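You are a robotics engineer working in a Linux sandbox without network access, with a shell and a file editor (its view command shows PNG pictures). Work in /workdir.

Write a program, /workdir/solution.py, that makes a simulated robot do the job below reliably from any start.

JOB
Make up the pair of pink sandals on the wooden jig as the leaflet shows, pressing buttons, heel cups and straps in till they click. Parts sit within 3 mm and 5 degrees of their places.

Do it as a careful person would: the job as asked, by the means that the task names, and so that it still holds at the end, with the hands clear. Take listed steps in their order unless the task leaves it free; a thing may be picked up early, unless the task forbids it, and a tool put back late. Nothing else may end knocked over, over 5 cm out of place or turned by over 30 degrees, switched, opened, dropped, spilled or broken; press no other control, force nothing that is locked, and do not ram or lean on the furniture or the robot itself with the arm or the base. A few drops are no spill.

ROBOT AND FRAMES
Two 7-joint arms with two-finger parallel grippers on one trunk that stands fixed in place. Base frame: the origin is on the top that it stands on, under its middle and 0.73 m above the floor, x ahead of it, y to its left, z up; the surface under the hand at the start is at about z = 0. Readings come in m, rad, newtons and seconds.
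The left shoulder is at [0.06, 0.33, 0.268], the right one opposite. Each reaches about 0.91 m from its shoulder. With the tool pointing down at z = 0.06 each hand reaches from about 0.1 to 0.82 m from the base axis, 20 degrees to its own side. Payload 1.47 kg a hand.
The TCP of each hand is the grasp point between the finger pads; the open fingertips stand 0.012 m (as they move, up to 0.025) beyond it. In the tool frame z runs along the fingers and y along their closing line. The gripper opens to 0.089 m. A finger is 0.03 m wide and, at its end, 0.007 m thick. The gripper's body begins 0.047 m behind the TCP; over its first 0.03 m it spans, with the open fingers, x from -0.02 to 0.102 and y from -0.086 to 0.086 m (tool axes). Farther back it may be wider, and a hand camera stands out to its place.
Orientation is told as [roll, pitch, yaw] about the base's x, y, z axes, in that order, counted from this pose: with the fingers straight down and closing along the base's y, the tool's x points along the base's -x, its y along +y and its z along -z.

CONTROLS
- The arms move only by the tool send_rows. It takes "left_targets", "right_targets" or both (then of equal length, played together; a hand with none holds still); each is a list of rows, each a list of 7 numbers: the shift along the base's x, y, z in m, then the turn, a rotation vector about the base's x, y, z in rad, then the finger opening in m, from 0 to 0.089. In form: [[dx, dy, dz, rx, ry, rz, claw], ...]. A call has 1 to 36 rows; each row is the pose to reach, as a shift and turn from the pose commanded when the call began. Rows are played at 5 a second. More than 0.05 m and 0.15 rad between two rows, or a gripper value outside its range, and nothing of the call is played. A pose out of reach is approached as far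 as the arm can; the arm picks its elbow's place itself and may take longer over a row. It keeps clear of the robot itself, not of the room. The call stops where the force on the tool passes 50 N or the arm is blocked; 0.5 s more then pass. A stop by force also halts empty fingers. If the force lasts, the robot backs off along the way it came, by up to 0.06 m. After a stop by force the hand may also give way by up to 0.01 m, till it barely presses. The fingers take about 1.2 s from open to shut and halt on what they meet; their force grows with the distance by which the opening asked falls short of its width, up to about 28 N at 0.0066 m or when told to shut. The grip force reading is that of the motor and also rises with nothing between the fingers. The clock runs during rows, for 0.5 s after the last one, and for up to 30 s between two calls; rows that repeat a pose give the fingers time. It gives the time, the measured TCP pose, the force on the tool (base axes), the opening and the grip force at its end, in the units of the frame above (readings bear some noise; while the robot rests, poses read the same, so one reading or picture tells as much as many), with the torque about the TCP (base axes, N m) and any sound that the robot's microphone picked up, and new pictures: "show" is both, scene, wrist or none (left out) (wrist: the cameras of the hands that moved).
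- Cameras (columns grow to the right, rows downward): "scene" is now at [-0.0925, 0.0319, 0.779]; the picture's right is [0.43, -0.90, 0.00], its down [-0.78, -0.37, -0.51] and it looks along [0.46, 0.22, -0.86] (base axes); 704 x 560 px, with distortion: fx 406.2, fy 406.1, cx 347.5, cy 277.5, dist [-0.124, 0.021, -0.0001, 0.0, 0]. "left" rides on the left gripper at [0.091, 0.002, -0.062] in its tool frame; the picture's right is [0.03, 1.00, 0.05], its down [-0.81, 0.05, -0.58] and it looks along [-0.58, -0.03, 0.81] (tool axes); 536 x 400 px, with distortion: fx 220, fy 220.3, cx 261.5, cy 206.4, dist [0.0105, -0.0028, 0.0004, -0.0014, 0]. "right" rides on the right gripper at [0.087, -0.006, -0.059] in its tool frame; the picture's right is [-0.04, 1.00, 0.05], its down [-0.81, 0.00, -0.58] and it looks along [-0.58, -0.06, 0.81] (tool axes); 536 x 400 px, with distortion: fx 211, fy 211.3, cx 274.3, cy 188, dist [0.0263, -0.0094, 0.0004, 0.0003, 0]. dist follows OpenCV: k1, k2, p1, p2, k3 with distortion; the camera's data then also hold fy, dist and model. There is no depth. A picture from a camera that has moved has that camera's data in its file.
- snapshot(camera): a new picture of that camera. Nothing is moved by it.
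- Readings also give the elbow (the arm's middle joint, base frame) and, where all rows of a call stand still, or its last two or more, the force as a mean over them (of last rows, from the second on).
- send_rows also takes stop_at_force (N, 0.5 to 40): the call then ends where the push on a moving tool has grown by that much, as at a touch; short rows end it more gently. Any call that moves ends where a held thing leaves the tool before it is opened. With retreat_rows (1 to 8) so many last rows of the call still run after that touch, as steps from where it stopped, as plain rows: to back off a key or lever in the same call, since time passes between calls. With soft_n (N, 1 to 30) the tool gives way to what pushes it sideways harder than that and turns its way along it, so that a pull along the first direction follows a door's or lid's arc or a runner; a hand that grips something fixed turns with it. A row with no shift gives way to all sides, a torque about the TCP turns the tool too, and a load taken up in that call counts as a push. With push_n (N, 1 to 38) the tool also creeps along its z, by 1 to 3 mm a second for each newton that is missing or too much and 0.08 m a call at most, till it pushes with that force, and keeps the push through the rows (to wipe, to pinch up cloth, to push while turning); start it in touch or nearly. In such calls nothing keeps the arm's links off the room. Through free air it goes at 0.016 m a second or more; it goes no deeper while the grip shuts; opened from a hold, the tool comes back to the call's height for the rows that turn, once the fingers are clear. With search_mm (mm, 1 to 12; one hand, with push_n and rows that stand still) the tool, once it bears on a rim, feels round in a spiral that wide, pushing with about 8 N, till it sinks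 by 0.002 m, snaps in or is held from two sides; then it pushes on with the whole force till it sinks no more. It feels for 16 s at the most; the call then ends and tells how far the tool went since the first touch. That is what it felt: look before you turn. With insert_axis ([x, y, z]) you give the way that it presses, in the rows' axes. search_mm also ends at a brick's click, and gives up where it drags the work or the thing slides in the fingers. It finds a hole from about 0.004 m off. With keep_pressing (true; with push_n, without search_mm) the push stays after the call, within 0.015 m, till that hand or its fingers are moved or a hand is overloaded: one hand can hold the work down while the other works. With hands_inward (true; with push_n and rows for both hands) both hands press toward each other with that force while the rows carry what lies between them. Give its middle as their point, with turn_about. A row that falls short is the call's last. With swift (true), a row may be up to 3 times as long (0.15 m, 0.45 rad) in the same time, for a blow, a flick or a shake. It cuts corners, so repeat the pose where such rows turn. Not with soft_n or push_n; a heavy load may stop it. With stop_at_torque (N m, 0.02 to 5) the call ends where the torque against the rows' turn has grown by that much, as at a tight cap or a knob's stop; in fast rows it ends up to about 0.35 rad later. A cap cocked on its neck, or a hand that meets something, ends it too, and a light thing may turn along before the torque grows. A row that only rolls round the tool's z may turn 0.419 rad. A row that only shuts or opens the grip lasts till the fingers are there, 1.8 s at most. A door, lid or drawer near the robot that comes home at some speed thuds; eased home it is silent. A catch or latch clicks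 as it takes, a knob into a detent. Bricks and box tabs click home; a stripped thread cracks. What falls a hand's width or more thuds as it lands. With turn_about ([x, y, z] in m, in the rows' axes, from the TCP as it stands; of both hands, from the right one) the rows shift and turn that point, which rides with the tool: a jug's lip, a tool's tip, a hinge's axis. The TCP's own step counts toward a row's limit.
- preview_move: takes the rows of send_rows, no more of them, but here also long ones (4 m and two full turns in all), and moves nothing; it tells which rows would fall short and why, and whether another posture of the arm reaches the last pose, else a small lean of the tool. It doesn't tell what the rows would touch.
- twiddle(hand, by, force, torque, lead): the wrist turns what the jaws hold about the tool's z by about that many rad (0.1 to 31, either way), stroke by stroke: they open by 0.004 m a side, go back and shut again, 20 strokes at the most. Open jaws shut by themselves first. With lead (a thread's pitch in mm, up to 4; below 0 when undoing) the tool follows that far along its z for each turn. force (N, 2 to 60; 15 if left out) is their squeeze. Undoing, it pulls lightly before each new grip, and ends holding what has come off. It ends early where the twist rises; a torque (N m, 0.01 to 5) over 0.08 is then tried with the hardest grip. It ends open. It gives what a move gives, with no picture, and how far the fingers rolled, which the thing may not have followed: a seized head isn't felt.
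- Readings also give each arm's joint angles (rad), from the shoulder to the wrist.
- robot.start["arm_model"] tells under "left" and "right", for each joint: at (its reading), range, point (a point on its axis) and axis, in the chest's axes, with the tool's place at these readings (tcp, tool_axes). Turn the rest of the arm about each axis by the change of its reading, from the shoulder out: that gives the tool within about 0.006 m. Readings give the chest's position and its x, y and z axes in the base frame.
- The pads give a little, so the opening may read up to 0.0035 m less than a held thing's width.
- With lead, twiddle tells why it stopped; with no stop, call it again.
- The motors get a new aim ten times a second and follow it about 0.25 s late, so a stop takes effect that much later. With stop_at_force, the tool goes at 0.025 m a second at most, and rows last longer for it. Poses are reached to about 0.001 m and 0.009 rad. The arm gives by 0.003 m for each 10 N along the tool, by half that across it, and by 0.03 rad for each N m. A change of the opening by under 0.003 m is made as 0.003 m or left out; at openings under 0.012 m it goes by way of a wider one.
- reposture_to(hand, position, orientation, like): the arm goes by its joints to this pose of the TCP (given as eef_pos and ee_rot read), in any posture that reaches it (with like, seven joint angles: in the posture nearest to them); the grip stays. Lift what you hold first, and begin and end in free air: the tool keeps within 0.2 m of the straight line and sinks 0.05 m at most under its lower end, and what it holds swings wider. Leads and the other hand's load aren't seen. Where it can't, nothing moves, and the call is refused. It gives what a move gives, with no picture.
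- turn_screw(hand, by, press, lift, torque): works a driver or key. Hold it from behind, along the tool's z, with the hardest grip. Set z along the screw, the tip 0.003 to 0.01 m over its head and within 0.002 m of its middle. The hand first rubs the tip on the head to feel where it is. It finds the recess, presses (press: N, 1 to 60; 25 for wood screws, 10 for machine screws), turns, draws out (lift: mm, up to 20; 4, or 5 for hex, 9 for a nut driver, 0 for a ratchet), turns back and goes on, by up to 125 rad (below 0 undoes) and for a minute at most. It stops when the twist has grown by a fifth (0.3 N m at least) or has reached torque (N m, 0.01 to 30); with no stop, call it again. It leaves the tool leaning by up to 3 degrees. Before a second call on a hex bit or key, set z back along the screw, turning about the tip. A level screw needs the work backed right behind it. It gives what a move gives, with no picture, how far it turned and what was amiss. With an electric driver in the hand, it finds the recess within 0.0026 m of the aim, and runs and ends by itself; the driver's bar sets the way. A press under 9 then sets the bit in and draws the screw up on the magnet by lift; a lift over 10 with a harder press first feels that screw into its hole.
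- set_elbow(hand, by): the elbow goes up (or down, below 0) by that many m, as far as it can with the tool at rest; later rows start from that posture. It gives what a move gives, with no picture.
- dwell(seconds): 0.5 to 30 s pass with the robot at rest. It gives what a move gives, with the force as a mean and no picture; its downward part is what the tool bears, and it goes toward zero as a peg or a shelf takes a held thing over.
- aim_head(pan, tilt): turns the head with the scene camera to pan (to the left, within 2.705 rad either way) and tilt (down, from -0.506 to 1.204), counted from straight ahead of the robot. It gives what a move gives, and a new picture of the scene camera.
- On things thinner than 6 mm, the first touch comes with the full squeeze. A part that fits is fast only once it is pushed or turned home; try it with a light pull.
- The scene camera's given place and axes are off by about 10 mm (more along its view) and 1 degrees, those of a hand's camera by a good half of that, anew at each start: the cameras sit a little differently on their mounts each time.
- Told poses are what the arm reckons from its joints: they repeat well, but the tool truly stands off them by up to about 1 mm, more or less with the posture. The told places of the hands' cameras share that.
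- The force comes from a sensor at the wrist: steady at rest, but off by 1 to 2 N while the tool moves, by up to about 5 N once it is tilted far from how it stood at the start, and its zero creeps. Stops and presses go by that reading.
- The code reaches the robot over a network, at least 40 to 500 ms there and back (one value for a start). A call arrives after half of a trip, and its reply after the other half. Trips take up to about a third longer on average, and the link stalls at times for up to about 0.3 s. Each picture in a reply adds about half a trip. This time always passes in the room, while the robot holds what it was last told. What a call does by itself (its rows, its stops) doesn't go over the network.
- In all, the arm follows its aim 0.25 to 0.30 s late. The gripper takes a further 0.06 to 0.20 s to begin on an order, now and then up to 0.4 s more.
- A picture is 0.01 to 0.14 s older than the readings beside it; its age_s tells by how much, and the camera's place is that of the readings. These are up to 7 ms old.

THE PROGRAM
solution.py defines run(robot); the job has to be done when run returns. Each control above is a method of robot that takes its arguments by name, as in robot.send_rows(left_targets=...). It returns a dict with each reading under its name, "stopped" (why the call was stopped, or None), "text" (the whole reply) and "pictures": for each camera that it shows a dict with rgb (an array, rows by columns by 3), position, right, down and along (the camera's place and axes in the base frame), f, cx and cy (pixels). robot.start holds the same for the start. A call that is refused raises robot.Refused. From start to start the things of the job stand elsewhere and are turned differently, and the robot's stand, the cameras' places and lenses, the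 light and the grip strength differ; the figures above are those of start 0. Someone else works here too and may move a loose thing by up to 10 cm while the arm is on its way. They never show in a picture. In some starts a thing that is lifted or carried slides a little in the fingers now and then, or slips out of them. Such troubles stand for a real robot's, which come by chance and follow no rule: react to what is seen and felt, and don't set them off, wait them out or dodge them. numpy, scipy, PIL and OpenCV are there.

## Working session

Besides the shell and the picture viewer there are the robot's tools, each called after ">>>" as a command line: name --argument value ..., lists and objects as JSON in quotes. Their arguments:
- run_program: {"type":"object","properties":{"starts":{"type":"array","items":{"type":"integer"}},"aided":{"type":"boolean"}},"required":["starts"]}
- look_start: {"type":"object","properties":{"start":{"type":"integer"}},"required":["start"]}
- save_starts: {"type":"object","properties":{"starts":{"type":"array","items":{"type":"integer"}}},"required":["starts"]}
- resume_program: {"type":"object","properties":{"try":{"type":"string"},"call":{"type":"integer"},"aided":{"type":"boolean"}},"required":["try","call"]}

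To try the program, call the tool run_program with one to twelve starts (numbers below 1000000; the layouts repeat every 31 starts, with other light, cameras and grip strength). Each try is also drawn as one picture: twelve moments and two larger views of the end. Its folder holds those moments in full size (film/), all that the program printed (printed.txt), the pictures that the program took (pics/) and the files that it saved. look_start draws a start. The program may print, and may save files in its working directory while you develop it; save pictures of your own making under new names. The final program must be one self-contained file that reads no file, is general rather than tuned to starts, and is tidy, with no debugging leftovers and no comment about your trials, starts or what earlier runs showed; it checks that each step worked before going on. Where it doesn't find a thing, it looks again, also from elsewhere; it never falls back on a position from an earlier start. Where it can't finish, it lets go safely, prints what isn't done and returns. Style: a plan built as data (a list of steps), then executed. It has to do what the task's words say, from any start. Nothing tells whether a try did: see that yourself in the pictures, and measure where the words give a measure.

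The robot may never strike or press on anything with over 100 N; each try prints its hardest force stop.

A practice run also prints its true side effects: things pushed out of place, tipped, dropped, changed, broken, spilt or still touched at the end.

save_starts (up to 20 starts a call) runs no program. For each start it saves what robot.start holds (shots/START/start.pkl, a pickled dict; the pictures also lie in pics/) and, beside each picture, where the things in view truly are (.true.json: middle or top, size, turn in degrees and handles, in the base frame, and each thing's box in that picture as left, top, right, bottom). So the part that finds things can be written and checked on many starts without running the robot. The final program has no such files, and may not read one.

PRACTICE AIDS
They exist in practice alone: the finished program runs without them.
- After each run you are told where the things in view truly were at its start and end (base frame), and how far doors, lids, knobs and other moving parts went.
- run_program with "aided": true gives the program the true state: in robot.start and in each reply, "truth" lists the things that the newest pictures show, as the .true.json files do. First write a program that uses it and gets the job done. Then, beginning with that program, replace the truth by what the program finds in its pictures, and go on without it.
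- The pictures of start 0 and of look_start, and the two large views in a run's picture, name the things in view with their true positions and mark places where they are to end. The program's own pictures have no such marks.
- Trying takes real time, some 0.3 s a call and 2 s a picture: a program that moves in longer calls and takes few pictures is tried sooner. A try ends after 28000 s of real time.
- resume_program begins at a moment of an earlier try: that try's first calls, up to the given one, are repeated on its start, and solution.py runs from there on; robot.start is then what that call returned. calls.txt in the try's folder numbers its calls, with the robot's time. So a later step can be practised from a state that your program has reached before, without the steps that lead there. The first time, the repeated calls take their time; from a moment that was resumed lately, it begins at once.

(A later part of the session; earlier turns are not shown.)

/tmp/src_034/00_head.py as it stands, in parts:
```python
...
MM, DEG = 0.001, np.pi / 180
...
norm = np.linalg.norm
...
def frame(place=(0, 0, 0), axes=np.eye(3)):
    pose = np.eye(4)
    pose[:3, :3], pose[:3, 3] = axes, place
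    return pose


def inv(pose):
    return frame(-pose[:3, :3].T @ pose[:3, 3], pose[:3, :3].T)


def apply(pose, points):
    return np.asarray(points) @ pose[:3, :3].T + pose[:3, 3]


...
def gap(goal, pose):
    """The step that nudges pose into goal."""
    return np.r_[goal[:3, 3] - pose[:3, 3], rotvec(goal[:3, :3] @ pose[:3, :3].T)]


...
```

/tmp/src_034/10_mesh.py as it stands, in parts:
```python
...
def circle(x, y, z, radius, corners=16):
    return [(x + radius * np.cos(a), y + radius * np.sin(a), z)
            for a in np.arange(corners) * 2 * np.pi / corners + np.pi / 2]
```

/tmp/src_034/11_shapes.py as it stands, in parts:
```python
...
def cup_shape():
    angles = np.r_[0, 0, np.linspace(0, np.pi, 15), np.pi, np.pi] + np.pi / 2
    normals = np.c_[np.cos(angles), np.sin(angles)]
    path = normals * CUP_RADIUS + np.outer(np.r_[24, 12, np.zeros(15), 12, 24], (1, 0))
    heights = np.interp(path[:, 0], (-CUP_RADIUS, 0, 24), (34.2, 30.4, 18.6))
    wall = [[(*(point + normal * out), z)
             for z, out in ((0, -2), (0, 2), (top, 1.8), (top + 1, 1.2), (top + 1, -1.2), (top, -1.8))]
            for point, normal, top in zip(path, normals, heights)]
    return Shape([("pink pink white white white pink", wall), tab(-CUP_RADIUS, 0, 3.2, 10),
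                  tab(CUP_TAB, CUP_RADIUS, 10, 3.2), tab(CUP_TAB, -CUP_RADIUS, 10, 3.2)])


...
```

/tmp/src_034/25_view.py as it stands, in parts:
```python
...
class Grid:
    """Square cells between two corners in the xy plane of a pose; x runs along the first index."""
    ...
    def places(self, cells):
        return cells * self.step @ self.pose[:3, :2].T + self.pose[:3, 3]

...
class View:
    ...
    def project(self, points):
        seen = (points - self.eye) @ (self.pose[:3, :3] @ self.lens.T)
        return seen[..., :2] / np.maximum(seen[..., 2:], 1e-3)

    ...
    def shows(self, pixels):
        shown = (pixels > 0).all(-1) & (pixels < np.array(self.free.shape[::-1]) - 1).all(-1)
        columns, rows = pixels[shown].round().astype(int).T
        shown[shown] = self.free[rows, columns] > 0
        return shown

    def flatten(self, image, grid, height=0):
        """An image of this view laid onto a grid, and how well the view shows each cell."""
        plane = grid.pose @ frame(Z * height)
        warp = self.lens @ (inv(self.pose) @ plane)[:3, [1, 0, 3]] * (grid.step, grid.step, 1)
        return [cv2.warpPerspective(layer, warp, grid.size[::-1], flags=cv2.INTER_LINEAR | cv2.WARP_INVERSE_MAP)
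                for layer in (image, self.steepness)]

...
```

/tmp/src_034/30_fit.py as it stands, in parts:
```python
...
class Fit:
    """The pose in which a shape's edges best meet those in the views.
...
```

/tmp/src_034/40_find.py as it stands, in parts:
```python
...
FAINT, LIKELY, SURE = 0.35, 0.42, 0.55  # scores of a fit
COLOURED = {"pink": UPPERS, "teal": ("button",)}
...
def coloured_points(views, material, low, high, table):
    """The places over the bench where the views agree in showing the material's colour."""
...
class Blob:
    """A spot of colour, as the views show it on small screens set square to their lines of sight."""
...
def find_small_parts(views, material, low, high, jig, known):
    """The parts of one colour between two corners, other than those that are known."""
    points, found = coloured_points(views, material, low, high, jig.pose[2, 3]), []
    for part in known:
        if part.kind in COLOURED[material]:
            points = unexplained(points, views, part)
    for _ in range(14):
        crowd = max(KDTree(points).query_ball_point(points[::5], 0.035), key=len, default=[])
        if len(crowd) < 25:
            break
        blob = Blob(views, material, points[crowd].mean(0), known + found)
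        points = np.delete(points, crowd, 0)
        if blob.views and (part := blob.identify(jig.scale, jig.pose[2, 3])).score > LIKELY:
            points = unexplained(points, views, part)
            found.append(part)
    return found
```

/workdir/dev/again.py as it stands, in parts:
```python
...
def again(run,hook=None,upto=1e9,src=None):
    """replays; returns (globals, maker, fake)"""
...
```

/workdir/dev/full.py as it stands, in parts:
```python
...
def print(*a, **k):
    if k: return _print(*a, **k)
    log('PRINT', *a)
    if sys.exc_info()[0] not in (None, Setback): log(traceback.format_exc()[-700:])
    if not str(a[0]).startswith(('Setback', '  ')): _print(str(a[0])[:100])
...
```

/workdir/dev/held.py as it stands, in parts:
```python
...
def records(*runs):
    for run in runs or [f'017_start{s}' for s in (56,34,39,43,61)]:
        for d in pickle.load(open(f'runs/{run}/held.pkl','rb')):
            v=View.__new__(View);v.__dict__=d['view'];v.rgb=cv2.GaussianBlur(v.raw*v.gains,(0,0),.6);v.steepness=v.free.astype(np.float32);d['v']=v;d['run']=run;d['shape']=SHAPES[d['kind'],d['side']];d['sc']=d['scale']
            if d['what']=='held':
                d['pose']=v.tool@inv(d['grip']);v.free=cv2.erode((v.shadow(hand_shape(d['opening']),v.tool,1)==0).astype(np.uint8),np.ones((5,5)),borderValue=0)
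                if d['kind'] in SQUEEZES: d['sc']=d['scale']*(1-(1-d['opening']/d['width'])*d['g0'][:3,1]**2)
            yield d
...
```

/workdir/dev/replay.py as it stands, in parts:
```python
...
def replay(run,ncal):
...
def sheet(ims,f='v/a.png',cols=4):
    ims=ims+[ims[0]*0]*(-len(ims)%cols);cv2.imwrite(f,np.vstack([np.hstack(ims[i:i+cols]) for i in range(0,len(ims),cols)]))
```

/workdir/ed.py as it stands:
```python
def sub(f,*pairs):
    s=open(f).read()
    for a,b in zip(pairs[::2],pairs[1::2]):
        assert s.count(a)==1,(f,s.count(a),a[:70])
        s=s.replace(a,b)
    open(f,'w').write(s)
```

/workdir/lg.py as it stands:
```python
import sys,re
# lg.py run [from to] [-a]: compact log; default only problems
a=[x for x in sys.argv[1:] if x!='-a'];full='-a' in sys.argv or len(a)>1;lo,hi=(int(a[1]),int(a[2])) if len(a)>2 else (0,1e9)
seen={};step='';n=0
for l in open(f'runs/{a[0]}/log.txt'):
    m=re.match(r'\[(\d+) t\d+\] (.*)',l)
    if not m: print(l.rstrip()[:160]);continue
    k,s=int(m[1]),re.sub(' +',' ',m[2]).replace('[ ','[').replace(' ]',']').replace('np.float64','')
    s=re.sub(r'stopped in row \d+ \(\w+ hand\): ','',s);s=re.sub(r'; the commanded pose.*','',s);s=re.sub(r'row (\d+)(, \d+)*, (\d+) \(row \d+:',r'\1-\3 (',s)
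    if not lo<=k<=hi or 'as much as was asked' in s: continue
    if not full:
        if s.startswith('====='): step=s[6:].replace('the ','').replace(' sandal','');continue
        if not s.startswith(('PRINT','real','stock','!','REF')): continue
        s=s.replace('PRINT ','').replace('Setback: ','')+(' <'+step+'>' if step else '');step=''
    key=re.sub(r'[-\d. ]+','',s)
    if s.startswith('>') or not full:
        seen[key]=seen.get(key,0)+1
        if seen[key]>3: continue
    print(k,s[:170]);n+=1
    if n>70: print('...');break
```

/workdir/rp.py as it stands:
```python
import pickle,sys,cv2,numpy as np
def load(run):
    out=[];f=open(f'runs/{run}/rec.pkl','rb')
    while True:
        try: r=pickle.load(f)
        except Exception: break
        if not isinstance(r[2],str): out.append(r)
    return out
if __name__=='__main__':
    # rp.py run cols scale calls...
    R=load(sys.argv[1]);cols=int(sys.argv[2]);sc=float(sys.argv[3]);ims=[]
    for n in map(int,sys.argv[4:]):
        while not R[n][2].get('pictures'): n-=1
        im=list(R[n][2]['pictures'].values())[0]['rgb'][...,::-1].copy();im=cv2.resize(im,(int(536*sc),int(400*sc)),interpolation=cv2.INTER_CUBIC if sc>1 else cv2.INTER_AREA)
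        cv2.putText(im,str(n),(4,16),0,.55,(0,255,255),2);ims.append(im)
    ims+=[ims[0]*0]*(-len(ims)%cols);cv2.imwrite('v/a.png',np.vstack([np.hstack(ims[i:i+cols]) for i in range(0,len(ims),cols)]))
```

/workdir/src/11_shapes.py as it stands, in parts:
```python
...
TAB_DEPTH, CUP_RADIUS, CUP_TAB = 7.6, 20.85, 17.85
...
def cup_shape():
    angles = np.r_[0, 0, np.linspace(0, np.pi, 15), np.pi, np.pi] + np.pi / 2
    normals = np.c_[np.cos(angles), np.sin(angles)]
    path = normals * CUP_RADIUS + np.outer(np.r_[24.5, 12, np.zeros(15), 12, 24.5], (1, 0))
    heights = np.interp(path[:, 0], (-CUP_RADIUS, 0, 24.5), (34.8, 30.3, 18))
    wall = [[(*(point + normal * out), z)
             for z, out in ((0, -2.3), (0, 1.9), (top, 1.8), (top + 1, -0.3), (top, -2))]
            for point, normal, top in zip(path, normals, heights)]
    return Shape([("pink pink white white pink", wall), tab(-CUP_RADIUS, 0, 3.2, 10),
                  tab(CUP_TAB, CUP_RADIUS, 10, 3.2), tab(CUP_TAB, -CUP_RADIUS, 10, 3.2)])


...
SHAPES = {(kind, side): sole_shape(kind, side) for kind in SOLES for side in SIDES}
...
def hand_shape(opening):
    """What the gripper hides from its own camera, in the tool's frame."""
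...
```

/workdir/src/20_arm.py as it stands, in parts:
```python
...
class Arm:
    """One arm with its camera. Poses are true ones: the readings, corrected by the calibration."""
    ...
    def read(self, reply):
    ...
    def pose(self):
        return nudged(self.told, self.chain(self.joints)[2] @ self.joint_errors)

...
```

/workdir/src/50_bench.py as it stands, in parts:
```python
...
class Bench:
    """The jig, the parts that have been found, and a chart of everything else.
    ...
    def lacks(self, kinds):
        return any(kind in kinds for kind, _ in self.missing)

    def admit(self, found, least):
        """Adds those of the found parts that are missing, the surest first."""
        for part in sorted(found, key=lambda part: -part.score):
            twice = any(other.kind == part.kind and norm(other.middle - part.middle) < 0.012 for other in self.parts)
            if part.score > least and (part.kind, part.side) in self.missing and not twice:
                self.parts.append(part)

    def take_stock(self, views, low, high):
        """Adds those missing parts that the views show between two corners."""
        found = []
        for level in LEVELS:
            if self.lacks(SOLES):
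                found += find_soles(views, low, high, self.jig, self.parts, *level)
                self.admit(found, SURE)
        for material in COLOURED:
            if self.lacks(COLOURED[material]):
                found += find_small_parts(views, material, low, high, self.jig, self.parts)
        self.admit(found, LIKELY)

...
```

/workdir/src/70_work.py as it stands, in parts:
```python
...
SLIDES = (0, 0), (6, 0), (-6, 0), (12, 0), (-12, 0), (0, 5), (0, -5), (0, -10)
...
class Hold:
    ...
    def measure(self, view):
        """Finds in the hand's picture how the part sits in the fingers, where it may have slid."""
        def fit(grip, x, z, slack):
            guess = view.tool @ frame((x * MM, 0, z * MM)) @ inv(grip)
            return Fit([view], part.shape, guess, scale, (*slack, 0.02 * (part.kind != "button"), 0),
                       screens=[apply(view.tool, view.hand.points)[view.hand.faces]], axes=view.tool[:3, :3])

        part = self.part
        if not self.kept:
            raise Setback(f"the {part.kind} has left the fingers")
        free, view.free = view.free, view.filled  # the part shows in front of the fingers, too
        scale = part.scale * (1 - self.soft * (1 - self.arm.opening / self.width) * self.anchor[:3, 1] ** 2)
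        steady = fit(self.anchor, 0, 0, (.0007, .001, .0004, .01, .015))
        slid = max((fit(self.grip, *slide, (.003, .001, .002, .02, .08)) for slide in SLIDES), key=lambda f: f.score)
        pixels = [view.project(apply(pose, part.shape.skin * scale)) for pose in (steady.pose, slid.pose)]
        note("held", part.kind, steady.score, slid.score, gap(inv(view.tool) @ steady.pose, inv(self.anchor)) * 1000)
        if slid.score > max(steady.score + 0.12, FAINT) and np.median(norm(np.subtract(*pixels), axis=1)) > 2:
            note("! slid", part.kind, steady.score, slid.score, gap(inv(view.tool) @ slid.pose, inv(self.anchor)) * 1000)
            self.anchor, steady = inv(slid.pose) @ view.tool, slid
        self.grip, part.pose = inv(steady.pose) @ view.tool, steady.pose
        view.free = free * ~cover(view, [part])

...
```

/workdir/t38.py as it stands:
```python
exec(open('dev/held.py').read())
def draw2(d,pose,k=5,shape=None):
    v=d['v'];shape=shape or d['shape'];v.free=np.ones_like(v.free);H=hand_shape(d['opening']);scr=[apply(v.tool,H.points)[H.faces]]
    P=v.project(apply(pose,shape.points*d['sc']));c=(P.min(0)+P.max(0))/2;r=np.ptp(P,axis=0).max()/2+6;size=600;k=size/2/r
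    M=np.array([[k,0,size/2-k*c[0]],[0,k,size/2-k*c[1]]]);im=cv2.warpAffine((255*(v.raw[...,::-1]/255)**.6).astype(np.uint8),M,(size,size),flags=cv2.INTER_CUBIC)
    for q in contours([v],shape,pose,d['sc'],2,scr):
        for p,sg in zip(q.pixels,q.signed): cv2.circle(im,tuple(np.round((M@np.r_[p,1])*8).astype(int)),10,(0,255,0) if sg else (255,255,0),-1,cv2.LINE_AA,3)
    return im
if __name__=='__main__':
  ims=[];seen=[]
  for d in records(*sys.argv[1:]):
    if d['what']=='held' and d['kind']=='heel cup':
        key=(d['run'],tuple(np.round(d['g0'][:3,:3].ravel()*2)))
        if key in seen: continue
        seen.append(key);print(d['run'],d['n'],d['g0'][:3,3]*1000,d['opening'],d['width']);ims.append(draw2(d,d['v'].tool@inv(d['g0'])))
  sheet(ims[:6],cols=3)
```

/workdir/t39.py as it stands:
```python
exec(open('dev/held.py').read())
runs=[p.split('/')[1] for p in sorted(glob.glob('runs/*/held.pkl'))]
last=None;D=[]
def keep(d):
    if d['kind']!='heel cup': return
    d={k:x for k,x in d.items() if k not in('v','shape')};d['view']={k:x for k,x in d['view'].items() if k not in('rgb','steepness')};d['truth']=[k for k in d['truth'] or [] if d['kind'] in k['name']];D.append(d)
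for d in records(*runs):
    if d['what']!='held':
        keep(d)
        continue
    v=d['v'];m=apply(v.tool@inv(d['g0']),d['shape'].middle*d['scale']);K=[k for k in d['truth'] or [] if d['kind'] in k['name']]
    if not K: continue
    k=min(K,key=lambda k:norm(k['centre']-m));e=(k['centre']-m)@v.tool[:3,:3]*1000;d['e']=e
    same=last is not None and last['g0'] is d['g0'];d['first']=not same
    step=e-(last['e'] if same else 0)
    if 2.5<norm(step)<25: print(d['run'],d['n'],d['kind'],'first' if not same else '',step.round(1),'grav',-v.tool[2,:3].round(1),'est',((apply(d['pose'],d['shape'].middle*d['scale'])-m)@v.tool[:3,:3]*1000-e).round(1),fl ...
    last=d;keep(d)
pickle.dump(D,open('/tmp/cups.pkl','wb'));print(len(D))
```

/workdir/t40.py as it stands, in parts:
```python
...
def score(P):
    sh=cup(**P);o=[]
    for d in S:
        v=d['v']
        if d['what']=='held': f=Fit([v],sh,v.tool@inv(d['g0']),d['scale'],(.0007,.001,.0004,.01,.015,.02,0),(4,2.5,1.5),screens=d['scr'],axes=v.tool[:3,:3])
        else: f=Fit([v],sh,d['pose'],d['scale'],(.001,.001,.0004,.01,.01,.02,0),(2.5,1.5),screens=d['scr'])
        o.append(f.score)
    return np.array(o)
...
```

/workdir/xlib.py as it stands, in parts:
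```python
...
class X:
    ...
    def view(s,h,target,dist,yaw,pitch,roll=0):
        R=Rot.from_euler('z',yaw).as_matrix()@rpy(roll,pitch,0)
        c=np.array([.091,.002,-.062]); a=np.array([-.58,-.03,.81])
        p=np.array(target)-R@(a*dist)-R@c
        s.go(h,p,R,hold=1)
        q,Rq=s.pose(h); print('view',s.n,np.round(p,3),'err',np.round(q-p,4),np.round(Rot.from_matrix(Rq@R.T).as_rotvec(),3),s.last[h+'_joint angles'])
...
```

```bash
cd /workdir && python - <<'E'
from ed import sub
sub('src/70_work.py','''        pixels = [view.project(apply(pose, part.shape.skin * scale)) for pose in (steady.pose, slid.pose)]
''','''        skins = np.array([apply(pose, part.shape.skin * scale) for pose in (steady.pose, slid.pose)])
        pixels, way = (np.median(norm(after - before, axis=1)) for before, after in (view.project(skins), skins / MM))
''','''        if slid.score > max(steady.score + 0.12, FAINT) and np.median(norm(np.subtract(*pixels), axis=1)) > 2:
''','''        if slid.score > max(steady.score + 0.12, FAINT) and pixels > 1.5 + 0.4 * way:  # not just along the line of sight
''')
E
OMP_NUM_THREADS=1 python t42.py; python lg.py 035_start138 | head -20; cat t19.py
```

```text
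outsol 194 bias [ 0.09 -0.09 -0.  ] rms [0.56 0.79 0.67] >2mm 10
midsol 186 bias [-0.   -0.14  0.31] rms [0.43 0.46 0.56] >2mm 0
footbe 258 bias [ 0.06 -0.05  0.04] rms [0.43 0.4  0.54] >2mm 0
button 312 bias [-0.35 -0.06  0.05] rms [0.8  0.42 0.7 ] >2mm 11
heel c 181 bias [-0.03 -0.12 -0.6 ] rms [0.68 0.53 0.9 ] >2mm 6
buckle 175 bias [ 0.24 -0.07  0.14] rms [0.59 0.41 0.58] >2mm 1
flower 173 bias [ 0.15 -0.04 -0.08] rms [0.59 0.4  0.52] >2mm 2
17_34:290out 2.7>0.7 | 17_61:296foo 9.3>0.7 | 24_120:267foo 4.3>0.8 | 24_93:117out 1.4>1.1 | 24_94:442foo 5.7>0.9 | 24_99:210mid 4.1>0.9 | 34_106:505hee 4.6>0.8 | 34_108:148out 0.3>1.1 | 34_110:486hee 0.8>5.2 | 35_141:307foo 5.2>0.7 | 35_141:991flo 6.8>0.9
57 stock -0.006 164.367 Counter({('heel cup', 0): 1}) [('buckle strap', (0.57))] <place outsole of left>
99 stock -0.006 164.42 Counter({('heel cup', 0): 1}) [('flower strap', (0.58)), ('buckle strap', (0.58))]
473 ! slid heel cup 0.459 0.591 [-6.46 0.01 2.59 -5.34 25.13 -5.74] <place heel cup of left>
481 ! miss heel cup (0, 0)
489 ! miss heel cup (-1, 0)
494 ! miss heel cup (1, 0)
518 the heel cup didn't go onto its seat
521 ! slid heel cup 0.44 0.694 [6.19 0.08 -2.37 1.27 -20.98 1.82]
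539 ! slid heel cup 0.417 0.593 [-5.76 -0.31 2.52 -8.14 7.19 -5.9] <place heel cup of left>
587 the heel cup didn't go onto its seat
590 ! slid heel cup 0.489 0.692 [5.24 -0. -2.11 1.47 0.51 2.92]
608 ! slid heel cup 0.439 0.586 [-6.54 0.09 2.62 -4.02 21.93 -2.93] <place heel cup of left>
652 the heel cup didn't go onto its seat
753 stock -0.007 164.42 Counter() [('buckle strap', (0.53))] <place heel cup of right>
787 stock -0.007 164.42 Counter({('heel cup', 0): 1}) [('buckle strap', (0.53))]
787 no loose heel cup is to be seen
840 stock -0.007 164.42 Counter() [('buckle strap', (0.57))] <place heel cup of right>
874 stock -0.007 164.42 Counter() []
888 ! slid heel cup 0.52 0.669 [-2.97 -0.18 3.98 -2.96 17.39 -2.75]
1065 ! miss flower strap (0, 0) <place flower strap of left>
exec(open('dev/again.py').read())
import copy
run=sys.argv[1];OUT=[]
def hook(F):
    t=Planner.transfer
    Arm.__getstate__=lambda s:{k:v for k,v in s.__dict__.items() if k!='robot'}
    def tr(self,seat):
        r=t(self,seat)
        if r is None: print(F.n,'NONE',self.part.middle*1000);pickle.dump((self.bench,self.arms,self.part,seat,LAST[0]),open(f'/tmp/stuck{F.n}.pkl','wb'))
        return r
    Planner.transfer=tr
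    ts=Bench.take_stock;LAST=[0];TR={}
    def t2(self,views,lo,hi):
        LAST[0]=list(views);old=list(self.parts);ts(self,views,lo,hi)
        T=[k for r in F.R[max(0,F.i-60):F.i+1] if r[0]=='snapshot' for k in r[2]['truth']];o=[]
        for p in self.parts:
            if p in old: continue
            e=min([p.middle-k['centre'] for k in T if p.kind in k['name']],key=norm,default=np.ones(3))
            o.append((p.kind,p.score,p.evidence/(p.score-.35),e*1000))
            if norm(e)>.0035 or len(views)<7: print(F.n,len(views),p.kind,round(p.score,2),round(o[-1][2]),(e*1000).round(1))
        OUT.append((F.n,len(views),o))
    Bench.take_stock=t2
_p=print
def print(*a):
    if not str(a[0]).startswith('Setback'): _p(*a)
again(run,hook);pickle.dump(OUT,open(f'/tmp/finds_{sys.argv[1]}.pkl','wb'))
```

```bash
cd /workdir && cat > t43.py <<'E'
exec(open('t38.py').read().split("if __name__")[0])
ims=[]
run,ns=sys.argv[1],list(map(int,sys.argv[2:]))
for d in records(run):
    if d['what']=='held' and d['n'] in ns:
        v=d['v'];v.free=np.ones_like(v.free);H=hand_shape(d['opening']);scr=[apply(v.tool,H.points)[H.faces]];sh=d['shape']
        f=lambda x,z,s:Fit([v],sh,v.tool@frame((x*MM,0,z*MM))@inv(d['g0']),d['sc'],(*s,.02,0),screens=scr,axes=v.tool[:3,:3])
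        a=f(0,0,(.0007,.001,.0004,.01,.015));B=[f(*s,(.003,.001,.002,.02,.08)) for s in SLIDES];b=max(B,key=lambda f:f.score)
        print(a.score,[(round(q.score,2),(gap(inv(v.tool)@q.pose,inv(d['g0']))[[0,2]]*1000).round(1)) for q in B])
        ims+=[draw2(d,v.tool@inv(d['g0'])),draw2(d,a.pose),draw2(d,b.pose)]
sheet(ims,cols=3)
E
OMP_NUM_THREADS=1 python t43.py 034_start110 486 | sed 's/np.float64//g;s/array//g;s/  */ /g'
```

```text
0.46364601307028436 [((0.53), ([1.3, 0.1])), ((0.5), ([-0.4, -0.4])), ((0.24), ([0.8, 1.1])), ((0.07), ([ 6.9, -1.3])), ((0.07), ([-10.9, 0. ])), ((0.6), ([-2.9, 5.2])), ((0.22), ([ 4.3, -4.5])), ((0.12), ([ 1.8, -10.7]))]
```

View /workdir/v/a.png

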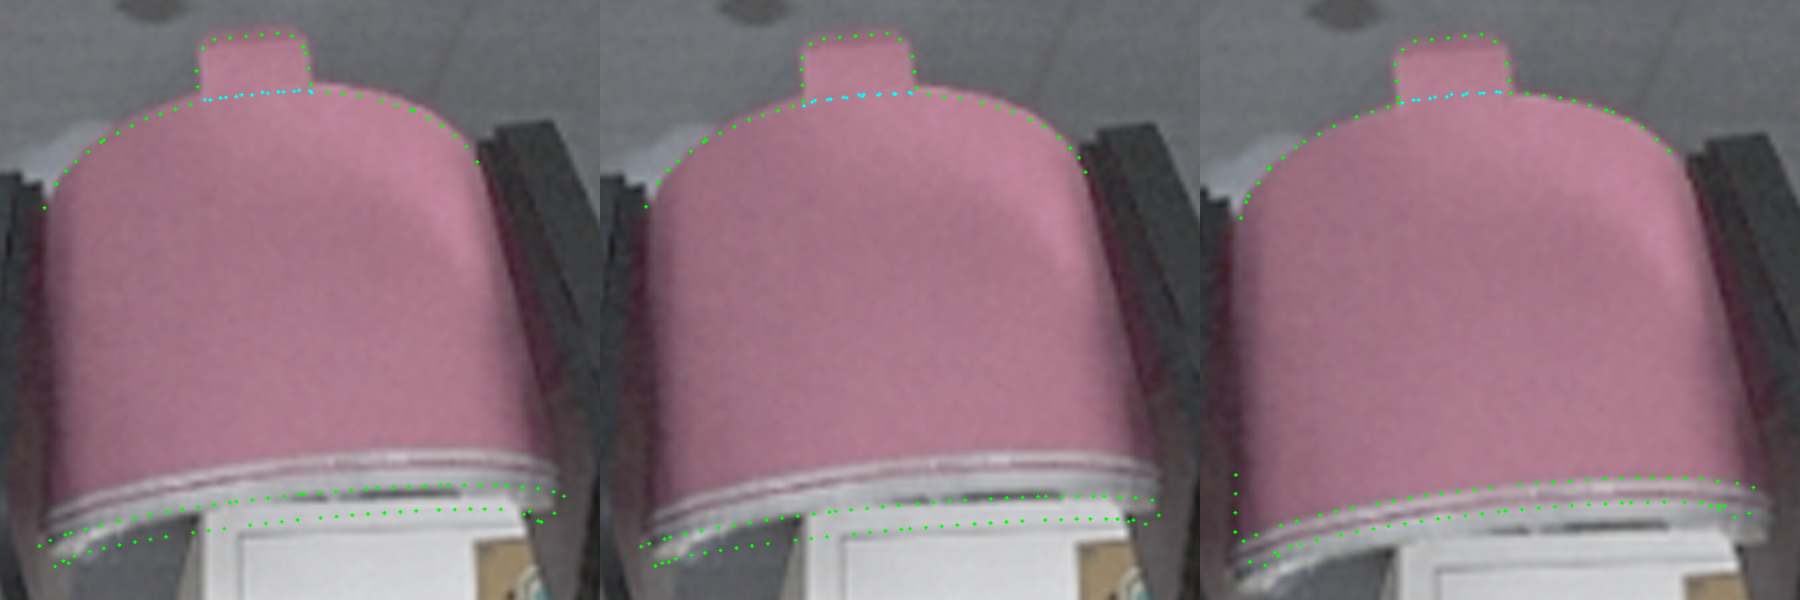

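```bash
cd /workdir && cat /tmp/t9.out; OMP_NUM_THREADS=1 python t39.py | tail -1; cat > t41.py <<'E'
exec(open('t40.py').read().split("if __name__")[0])
print([(np.array(d['truth'][0]['size'])/d['scale']*1000).round(1) for d in S[::17]])
# balance view types
def typ(d): return 0 if d['what']!='held' else 1+(d['g0'][0,0]>0)
T=np.array([typ(d) for d in S]);print(np.bincount(T))
tot=lambda b:np.mean([b[T==k].mean() for k in range(3)])
for P in (dict(L=24.5,R=20.85,h0=33.5,h1=30.2,h2=18.2,bi=2.2,bo=2,ti=2,to=2,rh=2.2,ri=1.7,ro=1.7,lean=0,hm=0),dict(L=24.5,R=20.85,h0=33.7,h1=30.2,h2=18.2,bi=2.3,bo=1.9,ti=2,to=1.8,rh=1.1,ri=1.2,ro=1,lean=0,hm=0))[int(sys.argv[1])::2]:
  b=score(P);print([b[T==k].mean().round(3) for k in range(3)])
  for st in (.6,.4,.2,.2,.1):
    for k in P:
        for sg in (1,-1):
            moved=False
            while k not in('lean',):
                Q=dict(P);Q[k]=round(Q[k]+sg*st,2);s=score(Q)
                if tot(s)<=tot(b)+.0005: break
                P,b,moved=Q,s,True
            if moved: break
  print(P,[b[T==k].mean().round(3) for k in range(3)],flush=True)
cup=lambda:SHAPES['heel cup',0];b=score({});print('roof',[b[T==k].mean().round(3) for k in range(3)])
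E
(OMP_NUM_THREADS=1 timeout 570 python t41.py 0 > /tmp/o0 &) ; OMP_NUM_THREADS=1 timeout 570 python t41.py 1 | sed 's/np.float64//g;s/array//g'; sleep 20; tail -3 /tmp/o0| sed 's/np.float64//g'
```

```text
034_start108 771 147
034_start109 901 170
034_start110 681 129
032_start103 860 161
032_start104 829 155
318
[([47., 46., 42.]), ([46.3, 46.3, 42. ]), ([47.2, 46.2, 41.3]), ([47.3, 46.3, 41.3]), ([46.9, 45.8, 41.8]), ([47.1, 46. , 41.7]), ([46.6, 45.5, 41.5])]
[40 54 21]
[(0.704), (0.679), (0.548)]
{'L': 24.5, 'R': 20.85, 'h0': 34.3, 'h1': 29.8, 'h2': 16.8, 'bi': 2.3, 'bo': 1.9, 'ti': 2, 'to': 1.8, 'rh': 0.5, 'ri': 0.9, 'ro': 0.4, 'lean': 0, 'hm': 0} [(0.716), (0.729), (0.642)]
roof [(0.721), (0.732), (0.621)]
[(0.656), (0.625), (0.569)]
{'L': 23.9, 'R': 21.05, 'h0': 33.7, 'h1': 28.6, 'h2': 16.8, 'bi': 2.2, 'bo': 2, 'ti': 2, 'to': 1.6, 'rh': 2.2, 'ri': 1.7, 'ro': 2.1, 'lean': 0, 'hm': 0.2} [(0.689), (0.702), (0.633)]
roof [(0.721), (0.732), (0.621)]
```

```bash
cd /workdir && cat > t44.py <<'E'
exec(open('t40.py').read().split("if __name__")[0])
M={'roof':SHAPES['heel cup',0],'A':cup(**{'L': 24.5, 'R': 20.85, 'h0': 34.3, 'h1': 29.8, 'h2': 16.8, 'bi': 2.3, 'bo': 1.9, 'ti': 2, 'to': 1.8, 'rh': 0.5, 'ri': 0.9, 'ro': 0.4, 'lean': 0, 'hm': 0}),
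'box':cup(**{'L': 23.9, 'R': 21.05, 'h0': 33.7, 'h1': 28.6, 'h2': 16.8, 'bi': 2.2, 'bo': 2, 'ti': 2, 'to': 1.6, 'rh': 2.2, 'ri': 1.7, 'ro': 2.1, 'lean': 0, 'hm': 0.2}),
'box2':cup(**{'L': 24.1, 'R': 20.85, 'h0': 33.5, 'h1': 28.8, 'h2': 16.8, 'bi': 2.2, 'bo': 2.1, 'ti': 2, 'to': 2, 'rh': 2, 'ri': 1.8, 'ro': 1.9, 'lean': 0, 'hm': 0}),
'box3':cup(**{'L': 24.1, 'R': 20.85, 'h0': 33.5, 'h1': 28.8, 'h2': 16.8, 'bi': 2.2, 'bo': 2.1, 'ti': 2, 'to': 2, 'rh': 1, 'ri': 1.8, 'ro': 1.9, 'lean': 0, 'hm': 0})}
for n,sh in M.items():
    o=[]
    for d in S:
        if d['what']!='held': continue
        v=d['v'];f=lambda x,z,s:Fit([v],sh,v.tool@frame((x*MM,0,z*MM))@inv(d['g0']),d['scale'],(*s,.02,0),screens=d['scr'],axes=v.tool[:3,:3])
        a=f(0,0,(.0007,.001,.0004,.01,.015));b=max([f(*s,(.003,.001,.002,.02,.08)) for s in SLIDES],key=lambda f:f.score)
        e=lambda f:(min([apply(f.pose,np.array([.6,0,13.3])*MM*d['scale'])-k['centre'] for k in d['truth']],key=norm)@v.tool[:3,:3]*1000)[[0,2]]
        o.append(np.r_[d['g0'][0,0]>0,a.score,b.score-a.score,e(a),e(b)])
    o=np.array(o)
    for t in (0,1): q=o[o[:,0]==t,1:];print(n,t,q.mean(0),'rms',np.sqrt((q**2).mean(0))[2:],np.sort(q[:,1])[-3:])
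E
OMP_NUM_THREADS=1 python t44.py
```

```text
roof 0 [ 0.73  0.02 -0.04  0.27 -0.26  0.61] rms [0.55 0.56 1.05 1.56] [0.11 0.13 0.17]
roof 1 [ 0.62  0.06 -0.26  0.65 -2.12  1.38] rms [0.55 0.74 2.73 1.55] [0.1  0.13 0.13]
A 0 [ 0.73  0.02 -0.    0.18 -0.17  0.46] rms [0.55 0.53 1.11 1.73] [0.08 0.11 0.14]
A 1 [ 0.64  0.05 -0.24  0.64 -1.3   1.11] rms [0.52 0.74 1.69 1.22] [0.09 0.13 0.14]
box 0 [ 0.7   0.02 -0.16  0.07 -0.09 -0.03] rms [0.56 0.48 0.83 0.93] [0.06 0.08 0.09]
box 1 [ 0.63  0.05  0.2   0.71 -0.46  1.14] rms [0.48 0.8  0.83 1.22] [0.1 0.1 0.1]
box2 0 [ 0.7   0.02 -0.3   0.23 -0.49  0.56] rms [0.62 0.55 1.04 1.36] [0.08 0.08 0.09]
box2 1 [ 0.61  0.03  0.09  0.5  -0.34  0.83] rms [0.41 0.63 0.88 0.96] [0.07 0.09 0.1 ]
box3 0 [ 0.6   0.04 -0.24  0.28 -0.49  0.63] rms [0.57 0.57 1.08 1.5 ] [0.1 0.1 0.2]
box3 1 [ 0.55  0.05 -0.06  0.41 -0.7   0.97] rms [0.39 0.56 1.25 1.2 ] [0.12 0.14 0.14]
```

```bash
cd /workdir && python - <<'E'
from ed import sub
sub('src/11_shapes.py','np.r_[24.5, 12, np.zeros(15), 12, 24.5]','np.r_[24, 12, np.zeros(15), 12, 24]','(-CUP_RADIUS, 0, 24.5), (34.8, 30.3, 18)','(-CUP_RADIUS, 0, 24), (34.6, 29.7, 17.8)',
'((0, -2.3), (0, 1.9), (top, 1.8), (top + 1, -0.3), (top, -2))','((0, -2.2), (0, 2.1), (top - 2.1, 1.9), (top, 2.1), (top, -1.8), (top - 2.1, -2))','"pink pink white white pink"','"pink pink white white white pink"')
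E
(OMP_NUM_THREADS=1 python t42.py > /tmp/o42 &); cat > t45.py <<'E'
# dump the survey views of a run at each take_in
exec(open('dev/again.py').read())
run=sys.argv[1]
def hook(F):
    Arm.__getstate__=lambda s:{k:v for k,v in s.__dict__.items() if k!='robot'}
    ts=Bench.take_stock
    def t2(self,views,lo,hi):
        T={}
        for r in F.R[max(0,F.i-120):F.i+1]:
            if r[0]=='snapshot':
                for k in r[2].get('truth',[]): T[k['name'],tuple(np.round(np.array(k['centre'])*100))]=k
        if len(views)>6: pickle.dump((self.jig,self.parts,views,lo,hi,list(T.values())),open(f'/tmp/stock_{run}_{F.n}.pkl','wb'));print(F.n,len(views))
        ts(self,views,lo,hi)
    Bench.take_stock=t2
again(run,hook,int(sys.argv[2]))
E
OMP_NUM_THREADS=1 python t45.py 035_start138 110; sleep 45; cat /tmp/o42
```

```text
57 12
99 22
```

```bash
cd /workdir && cat /tmp/o42; cat > t46.py <<'E'
exec(open('dev/replay.py').read())
def note(*a,**k): pass
jig,parts,views,lo,hi,T=pickle.load(open(sys.argv[1],'rb'))
I=Blob.identify
def i2(s,*a):
    p=I(s,*a);k=min(T,key=lambda k:norm(k['centre']-s.centre))
    if s.material=='pink': print(s.centre*1000,len(s.views),p.kind,round(p.score,2),k['name'],(p.middle-k['centre'])*1000,k['tilt'])
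    return p
Blob.identify=i2
b=Bench(jig,parts);b.take_stock(views,lo,hi);print(b.missing)
for k in T:
    if 'cup' in k['name'] and min(norm(p.middle-k['centre']) for p in b.parts)>.006:
        c=np.array(k['centre']);print('missed',c,[ (round(norm(v.eye-c),2),v.project(c).round()) for v in views if v.shows(v.project(c[None]))[0]])
        ims=[]
        for v in views:
            u=v.project(c)
            if (u>-10).all() and (u<(546,410)).all(): im=v.raw[...,::-1].copy();cv2.circle(im,tuple(u.astype(int)),30,(0,255,0));ims.append(im)
        sheet(ims[:6],cols=3)
E
OMP_NUM_THREADS=1 python t46.py /tmp/stock_035_start138_99.pkl | sed 's/np.float64//g;s/array//g'
```

```text
Traceback (most recent call last):
  File "/workdir/t46.py", line 3, in <module>
    jig,parts,views,lo,hi,T=pickle.load(open(sys.argv[1],'rb'))
                                        ~~~~^^^^^^^^^^^^^^^^^^
FileNotFoundError: [Errno 2] No such file or directory: '/tmp/stock_035_start138_99.pkl'
```

View /workdir/v/a.png

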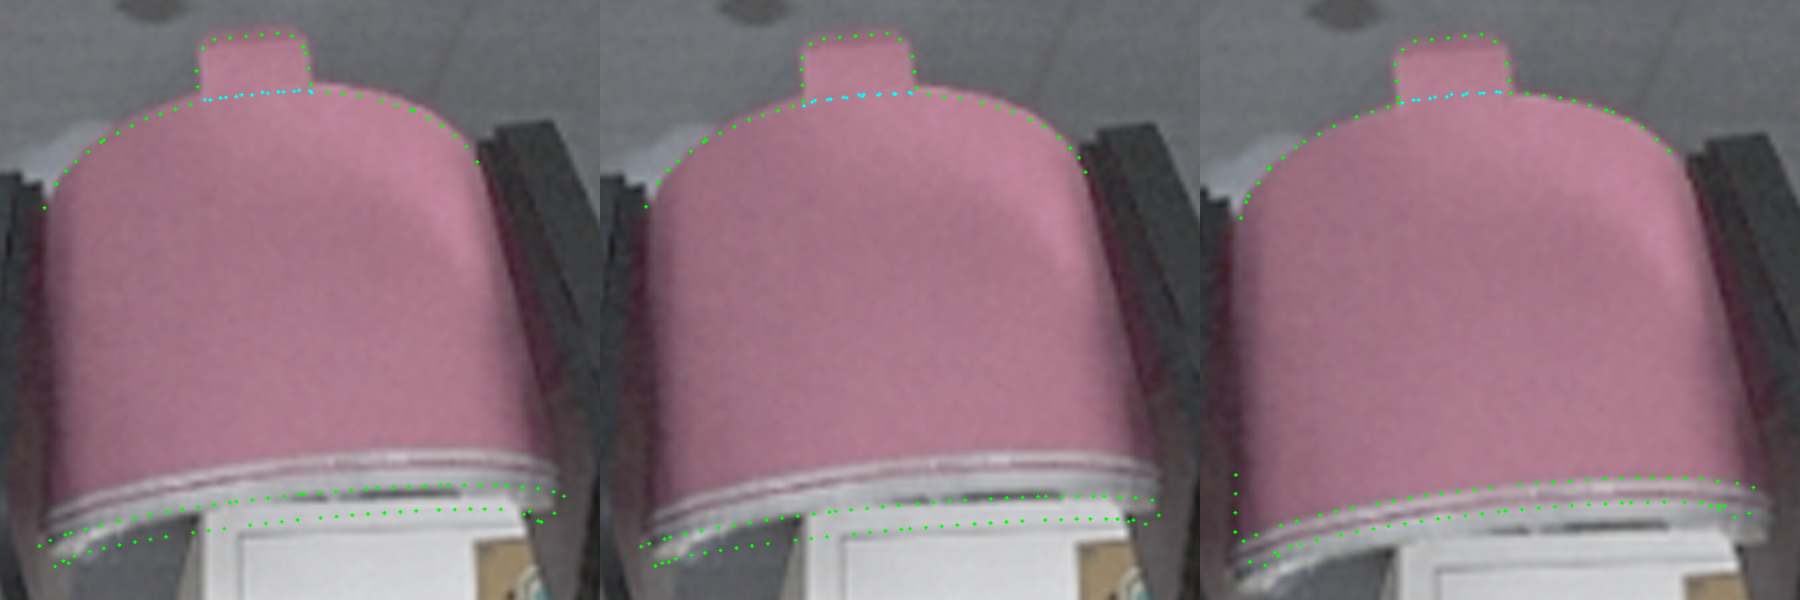

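```bash
cd /workdir && sed -i 's/stock_{run}/stock_{sys.argv[1]}/' t45.py; for f in /tmp/stock_\<*; do mv "$f" /tmp/stock_035_start138_${f##*_}; done; ls /tmp/stock*; OMP_NUM_THREADS=1 python t46.py /tmp/stock_035_start138_99.pkl | sed 's/np.float64//g;s/array//g'; cat /tmp/o42
```

```text
/tmp/stock_035_start138_57.pkl
/tmp/stock_035_start138_99.pkl
[ 283.76 -543.14   16.61] 6 flower strap 0.33 right cream footbed [ -75.25 -204.16   14.56] 0
[ 631.93 -261.32   16.34] 6 buckle strap 0.67 pink buckle strap [ 1.31 -0.85 -0.11] 90
[-23.48 689.57  14.09] 2 flower strap 0.31 left cream footbed [-231.5   221.75   17.14] 0
[ -71.54 1020.7    12.42] 3 flower strap 0.38 left cream footbed [-280.94  556.61   13.25] 0
[ 292.79 -505.22   59.39] 5 flower strap 0.23 right cream footbed [ -69.76 -171.1    20.8 ] 0
[536.73 356.84  21.39] 5 heel cup 0.75 pink heel cup [-0.67 -0.1   0.55] 0
[ 406.36 -255.65    8.67] 6 flower strap 0.58 pink flower strap [-0.6   0.03  0.24] 88
[-31.82 981.29  44.9 ] 3 flower strap 0.4 left cream footbed [-261.79  542.07   40.66] 0
[303.74 414.46   5.69] 6 flower strap 0.62 pink flower strap [-0.68 -0.6   0.9 ] 88
[410.95 336.45  21.57] 6 buckle strap 0.58 pink buckle strap [-0.33 -0.08  0.34] 0
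[ 23.13 672.83  52.82] 1 flower strap 0.31 left cream footbed [-207.55  208.23   39.77] 0
[403.8  744.17  21.2 ] 5 flower strap 0.22 pink flower strap [123.2  337.73  23.73] 88
[381.92 903.16  19.52] 3 flower strap 0.23 left cream footbed [170.91 439.98  25.23] 0
[ 274.31 -568.97   -2.33] 6 flower strap 0.34 right cream footbed [ -75.03 -203.39   15.06] 0
Counter({('heel cup', 0): 1})
missed [ 0.47 -0.14  0.02] [((0.46), ([196., 247.])), ((0.41), ([287., 173.])), ((0.4), ([223., 165.])), ((0.4), ([221., 198.])), ((0.44), ([212., 237.])), ((0.73), ([ 44., 293.])), ((0.55), ([267., 256.])), ((0.66), ([247., 349.])), ((0.38), ([326., 284.])), ((0.31), ([440., 194.])), ((0.24), ([150., 141.])), ((0.19), ([345.,  88.])), ((0.32), ([400., 216.]))]
```

View /workdir/v/a.png

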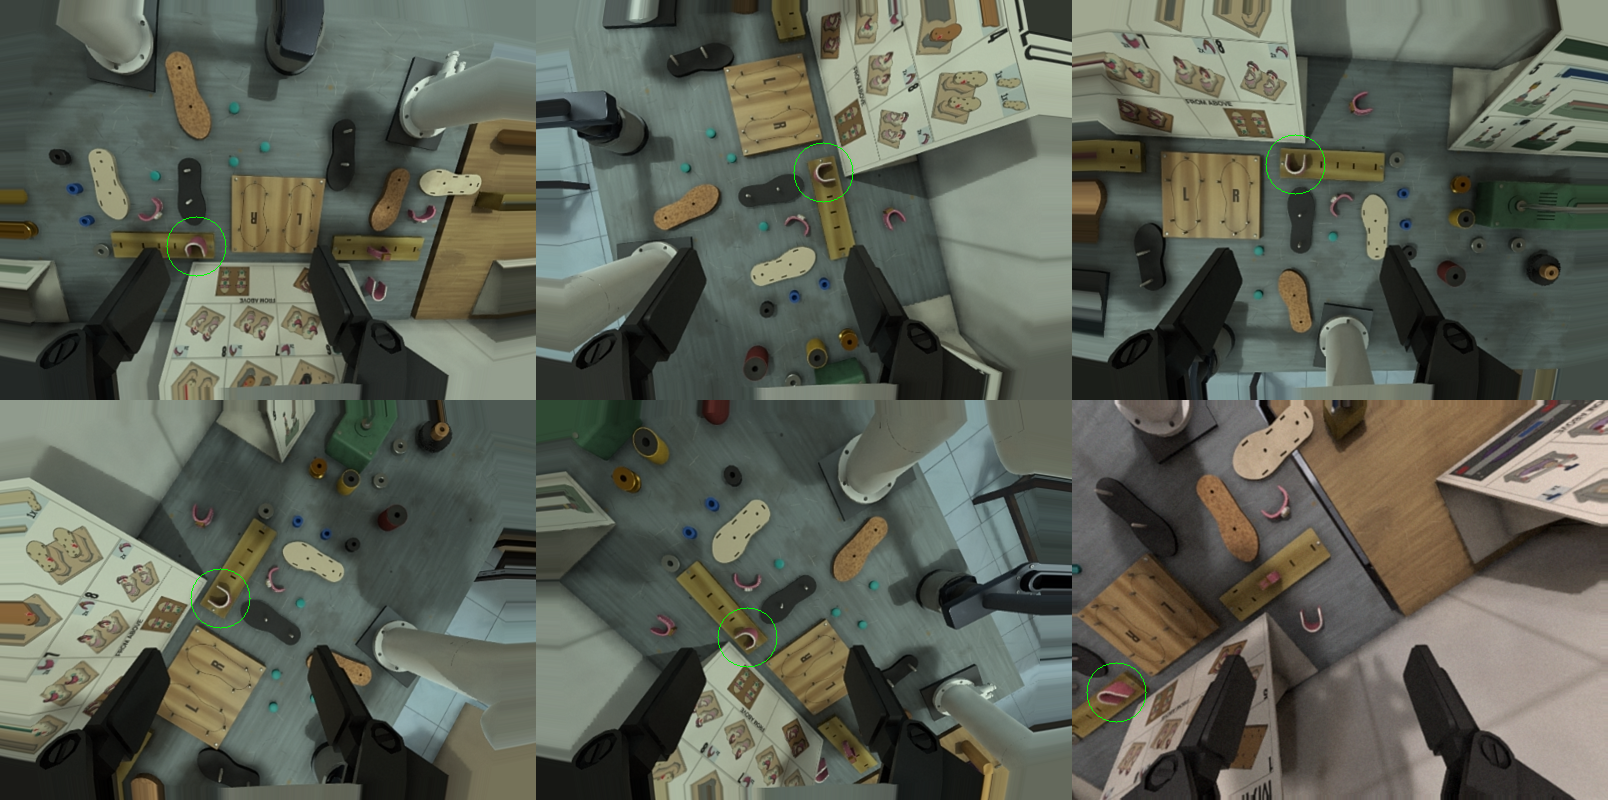

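```bash
cd /workdir && python - <<'E'
from ed import sub
sub('src/40_find.py','''    """The parts of one colour between two corners, other than those that are known."""
    points, found = coloured_points(views, material, low, high, jig.pose[2, 3]), []
''','''    """Yields the parts of one colour between two corners, other than those that are known."""
    points, known = coloured_points(views, material, low, high, jig.pose[2, 3]), list(known)
''','for _ in range(14):\n        crowd','for _ in range(32):\n        crowd','query_ball_point(points[::5], 0.035)','query_ball_point(points[::3], 0.035)','if len(crowd) < 25:','if len(crowd) < 10:','known + found)','known)','''            found.append(part)
    return found
''','''            known.append(part)
            yield part
''')
sub('src/50_bench.py','''        for material in COLOURED:
            if self.lacks(COLOURED[material]):
                found += find_small_parts(views, material, low, high, self.jig, self.parts)
''','''        for material, kinds in COLOURED.items():
            search = find_small_parts(views, material, low, high, self.jig, self.parts)
            while self.lacks(kinds) and (part := next(search, None)):
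                found.append(part)
                self.admit([part], SURE)
''')
E
sed -i "s/if s.material=='pink': print(s.centre\*1000,/if s.material=='pink': print((s.centre*1000).round(),/" t46.py
for n in 57 99; do OMP_NUM_THREADS=1 python t46.py /tmp/stock_035_start138_$n.pkl | sed 's/np.float64//g;s/array//g' | grep -n "cup\|Counter" | cut -c1-200; done; cat /tmp/o42
```

```text
6:[537. 356.  23.] 6 heel cup 0.76 pink heel cup [-0.9  -0.83  1.19] 0
19:[ 456. -147.    5.] 4 heel cup 0.7 pink heel cup [-0.42 -0.57  0.81] 0
20:Counter()
6:[537. 357.  21.] 5 heel cup 0.75 pink heel cup [-0.63 -0.15  0.54] 0
17:[ 458. -147.    5.] 4 heel cup 0.71 pink heel cup [ 0.07 -0.22  0.2 ] 0
18:Counter()
outsol 217 bias [ 0.08 -0.08 -0.02] rms [0.54 0.76 0.68] >2mm 12
midsol 207 bias [-0.02 -0.12  0.28] rms [0.42 0.45 0.54] >2mm 0
footbe 284 bias [ 0.04 -0.03  0.03] rms [0.43 0.39 0.53] >2mm 0
button 351 bias [-0.35 -0.05  0.06] rms [0.8  0.41 0.7 ] >2mm 12
heel c 198 bias [-0.   -0.11 -0.14] rms [0.59 0.5  0.58] >2mm 0
buckle 191 bias [ 0.2  -0.06  0.14] rms [0.58 0.4  0.56] >2mm 1
flower 193 bias [ 0.15 -0.04 -0.1 ] rms [0.59 0.39 0.53] >2mm 3
17_34:290out 2.7>0.7 | 17_61:296foo 9.3>0.7 | 24_120:267foo 4.3>0.8 | 24_93:117out 1.4>1.1 | 24_94:442foo 5.7>0.9 | 24_99:210mid 4.1>0.9 | 34_106:505hee 5.1>1.2 | 34_108:148out 0.3>1.1 | 35_141:307foo 5.2>0.7 | 35_141:991flo 6.8>0.9
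```

```bash
cd /workdir && mkdir -p /tmp/st && cat > t45b.py <<'E'
exec(open('dev/again.py').read())
def hook(F):
    Arm.__getstate__=lambda s:{k:v for k,v in s.__dict__.items() if k!='robot'}
    def t2(self,views,lo,hi):
        T={}
        for r in F.R[:F.i+1]:
            if r[0]=='snapshot':
                for k in r[2].get('truth',[]): T[k['name'],tuple(np.round(np.array(k['centre'])*100))]=k
        pickle.dump((self.jig,self.parts,views,lo,hi,list(T.values())),open(f'/tmp/st/{sys.argv[1]}.pkl','wb'));raise Done
    Bench.take_stock=t2
again(sys.argv[1],hook)
E
time (ls -d runs/024_* runs/032_* runs/034_* runs/035_* | xargs -n1 basename | OMP_NUM_THREADS=1 xargs -P2 -n1 python t45b.py); ls /tmp/st | wc -l
cat > t47.py <<'E'
exec(open('dev/replay.py').read())
def note(*a,**k): pass
def cp(views, material, low, high, table,dil,thr):
    grid, tints, points = Grid(low, high, 0.003), [view.tint(material) for view in views], []
    if dil: tints=[cv2.dilate(t,np.ones((dil,dil))) for t in tints]
    for height in table + np.arange(0.002, 0.09, 0.004):
        tint, weight = np.stack([view.flatten(image, grid, height) for view, image in zip(views, tints)], 1)
        agreed = ((tint * weight).sum(0) > thr * weight.sum(0)) & (((tint > 0.4) & (weight > 0)).sum(0) > 1)
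        points.append(grid.places(np.argwhere(agreed)) + Z * height)
    return np.vstack(points)
for f in sorted(glob.glob('/tmp/st/*.pkl')):
    jig,parts,views,lo,hi,T=pickle.load(open(f,'rb'));o=[]
    for dil,thr in ((0,.6),(0,.5),(3,.7)):
        P=cp(views,'pink',lo,hi,jig.pose[2,3],dil,thr);q=[]
        for k in T:
            if k['name'].startswith('pink'): m=norm(P-k['centre'],axis=1)<.045;q.append((m.sum(),norm(P[m].mean(0)-k['centre'])*1000 if m.any() else 99))
        q=np.array(q);o.append(f'min {q[:,0].min():.0f} off {q[:,1].max():.0f} other {len(P)-q[:,0].sum():.0f}')
    print(f[8:-4],' | '.join(o),flush=True)
E
OMP_NUM_THREADS=1 timeout 300 python t47.py
```

```text
Setback: the jig isn't to be seen
Setback: the jig isn't to be seen
18
024_start100 min 767 off 16 other 1303 | min 1069 off 15 other 2596 | min 1160 off 14 other 1762
024_start120 min 924 off 19 other 3339 | min 1151 off 17 other 5062 | min 1310 off 18 other 5187
024_start93 min 940 off 14 other 2614 | min 1335 off 13 other 4708 | min 1502 off 13 other 4806
024_start94 min 614 off 14 other 1888 | min 910 off 13 other 3593 | min 788 off 13 other 3784
024_start95 min 85 off 16 other 3974 | min 206 off 14 other 5451 | min 220 off 16 other 6240
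024_start97 min 775 off 12 other 4335 | min 1010 off 13 other 5824 | min 1268 off 12 other 7176
024_start98 min 523 off 19 other 2776 | min 693 off 17 other 4483 | min 882 off 17 other 4743
024_start99 min 335 off 12 other 2413 | min 536 off 13 other 4507 | min 498 off 14 other 4090
032_start102 min 606 off 12 other 2370 | min 816 off 13 other 4639 | min 876 off 12 other 4059
032_start103 min 330 off 21 other 3129 | min 420 off 20 other 4990 | min 510 off 20 other 5327
032_start104 min 619 off 19 other 4230 | min 767 off 18 other 6339 | min 924 off 19 other 6988
034_start106 min 404 off 20 other 3513 | min 524 off 18 other 4573 | min 674 off 18 other 5088
034_start107 min 33 off 18 other 3995 | min 103 off 15 other 5024 | min 22 off 14 other 5537
034_start108 min 377 off 19 other 3832 | min 581 off 16 other 6154 | min 576 off 18 other 5827
034_start109 min 368 off 19 other 3380 | min 529 off 17 other 5191 | min 590 off 18 other 5244
034_start110 min 435 off 18 other 3828 | min 551 off 18 other 6142 | min 660 off 19 other 6065
035_start138 min 14 off 22 other 5002 | min 74 off 19 other 6105 | min 20 off 24 other 7487
035_start141 min 719 off 13 other 5865 | min 1055 off 13 other 9152 | min 923 off 12 other 8710
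real	0m53.400s
user	1m34.278s
sys	0m4.751s
```

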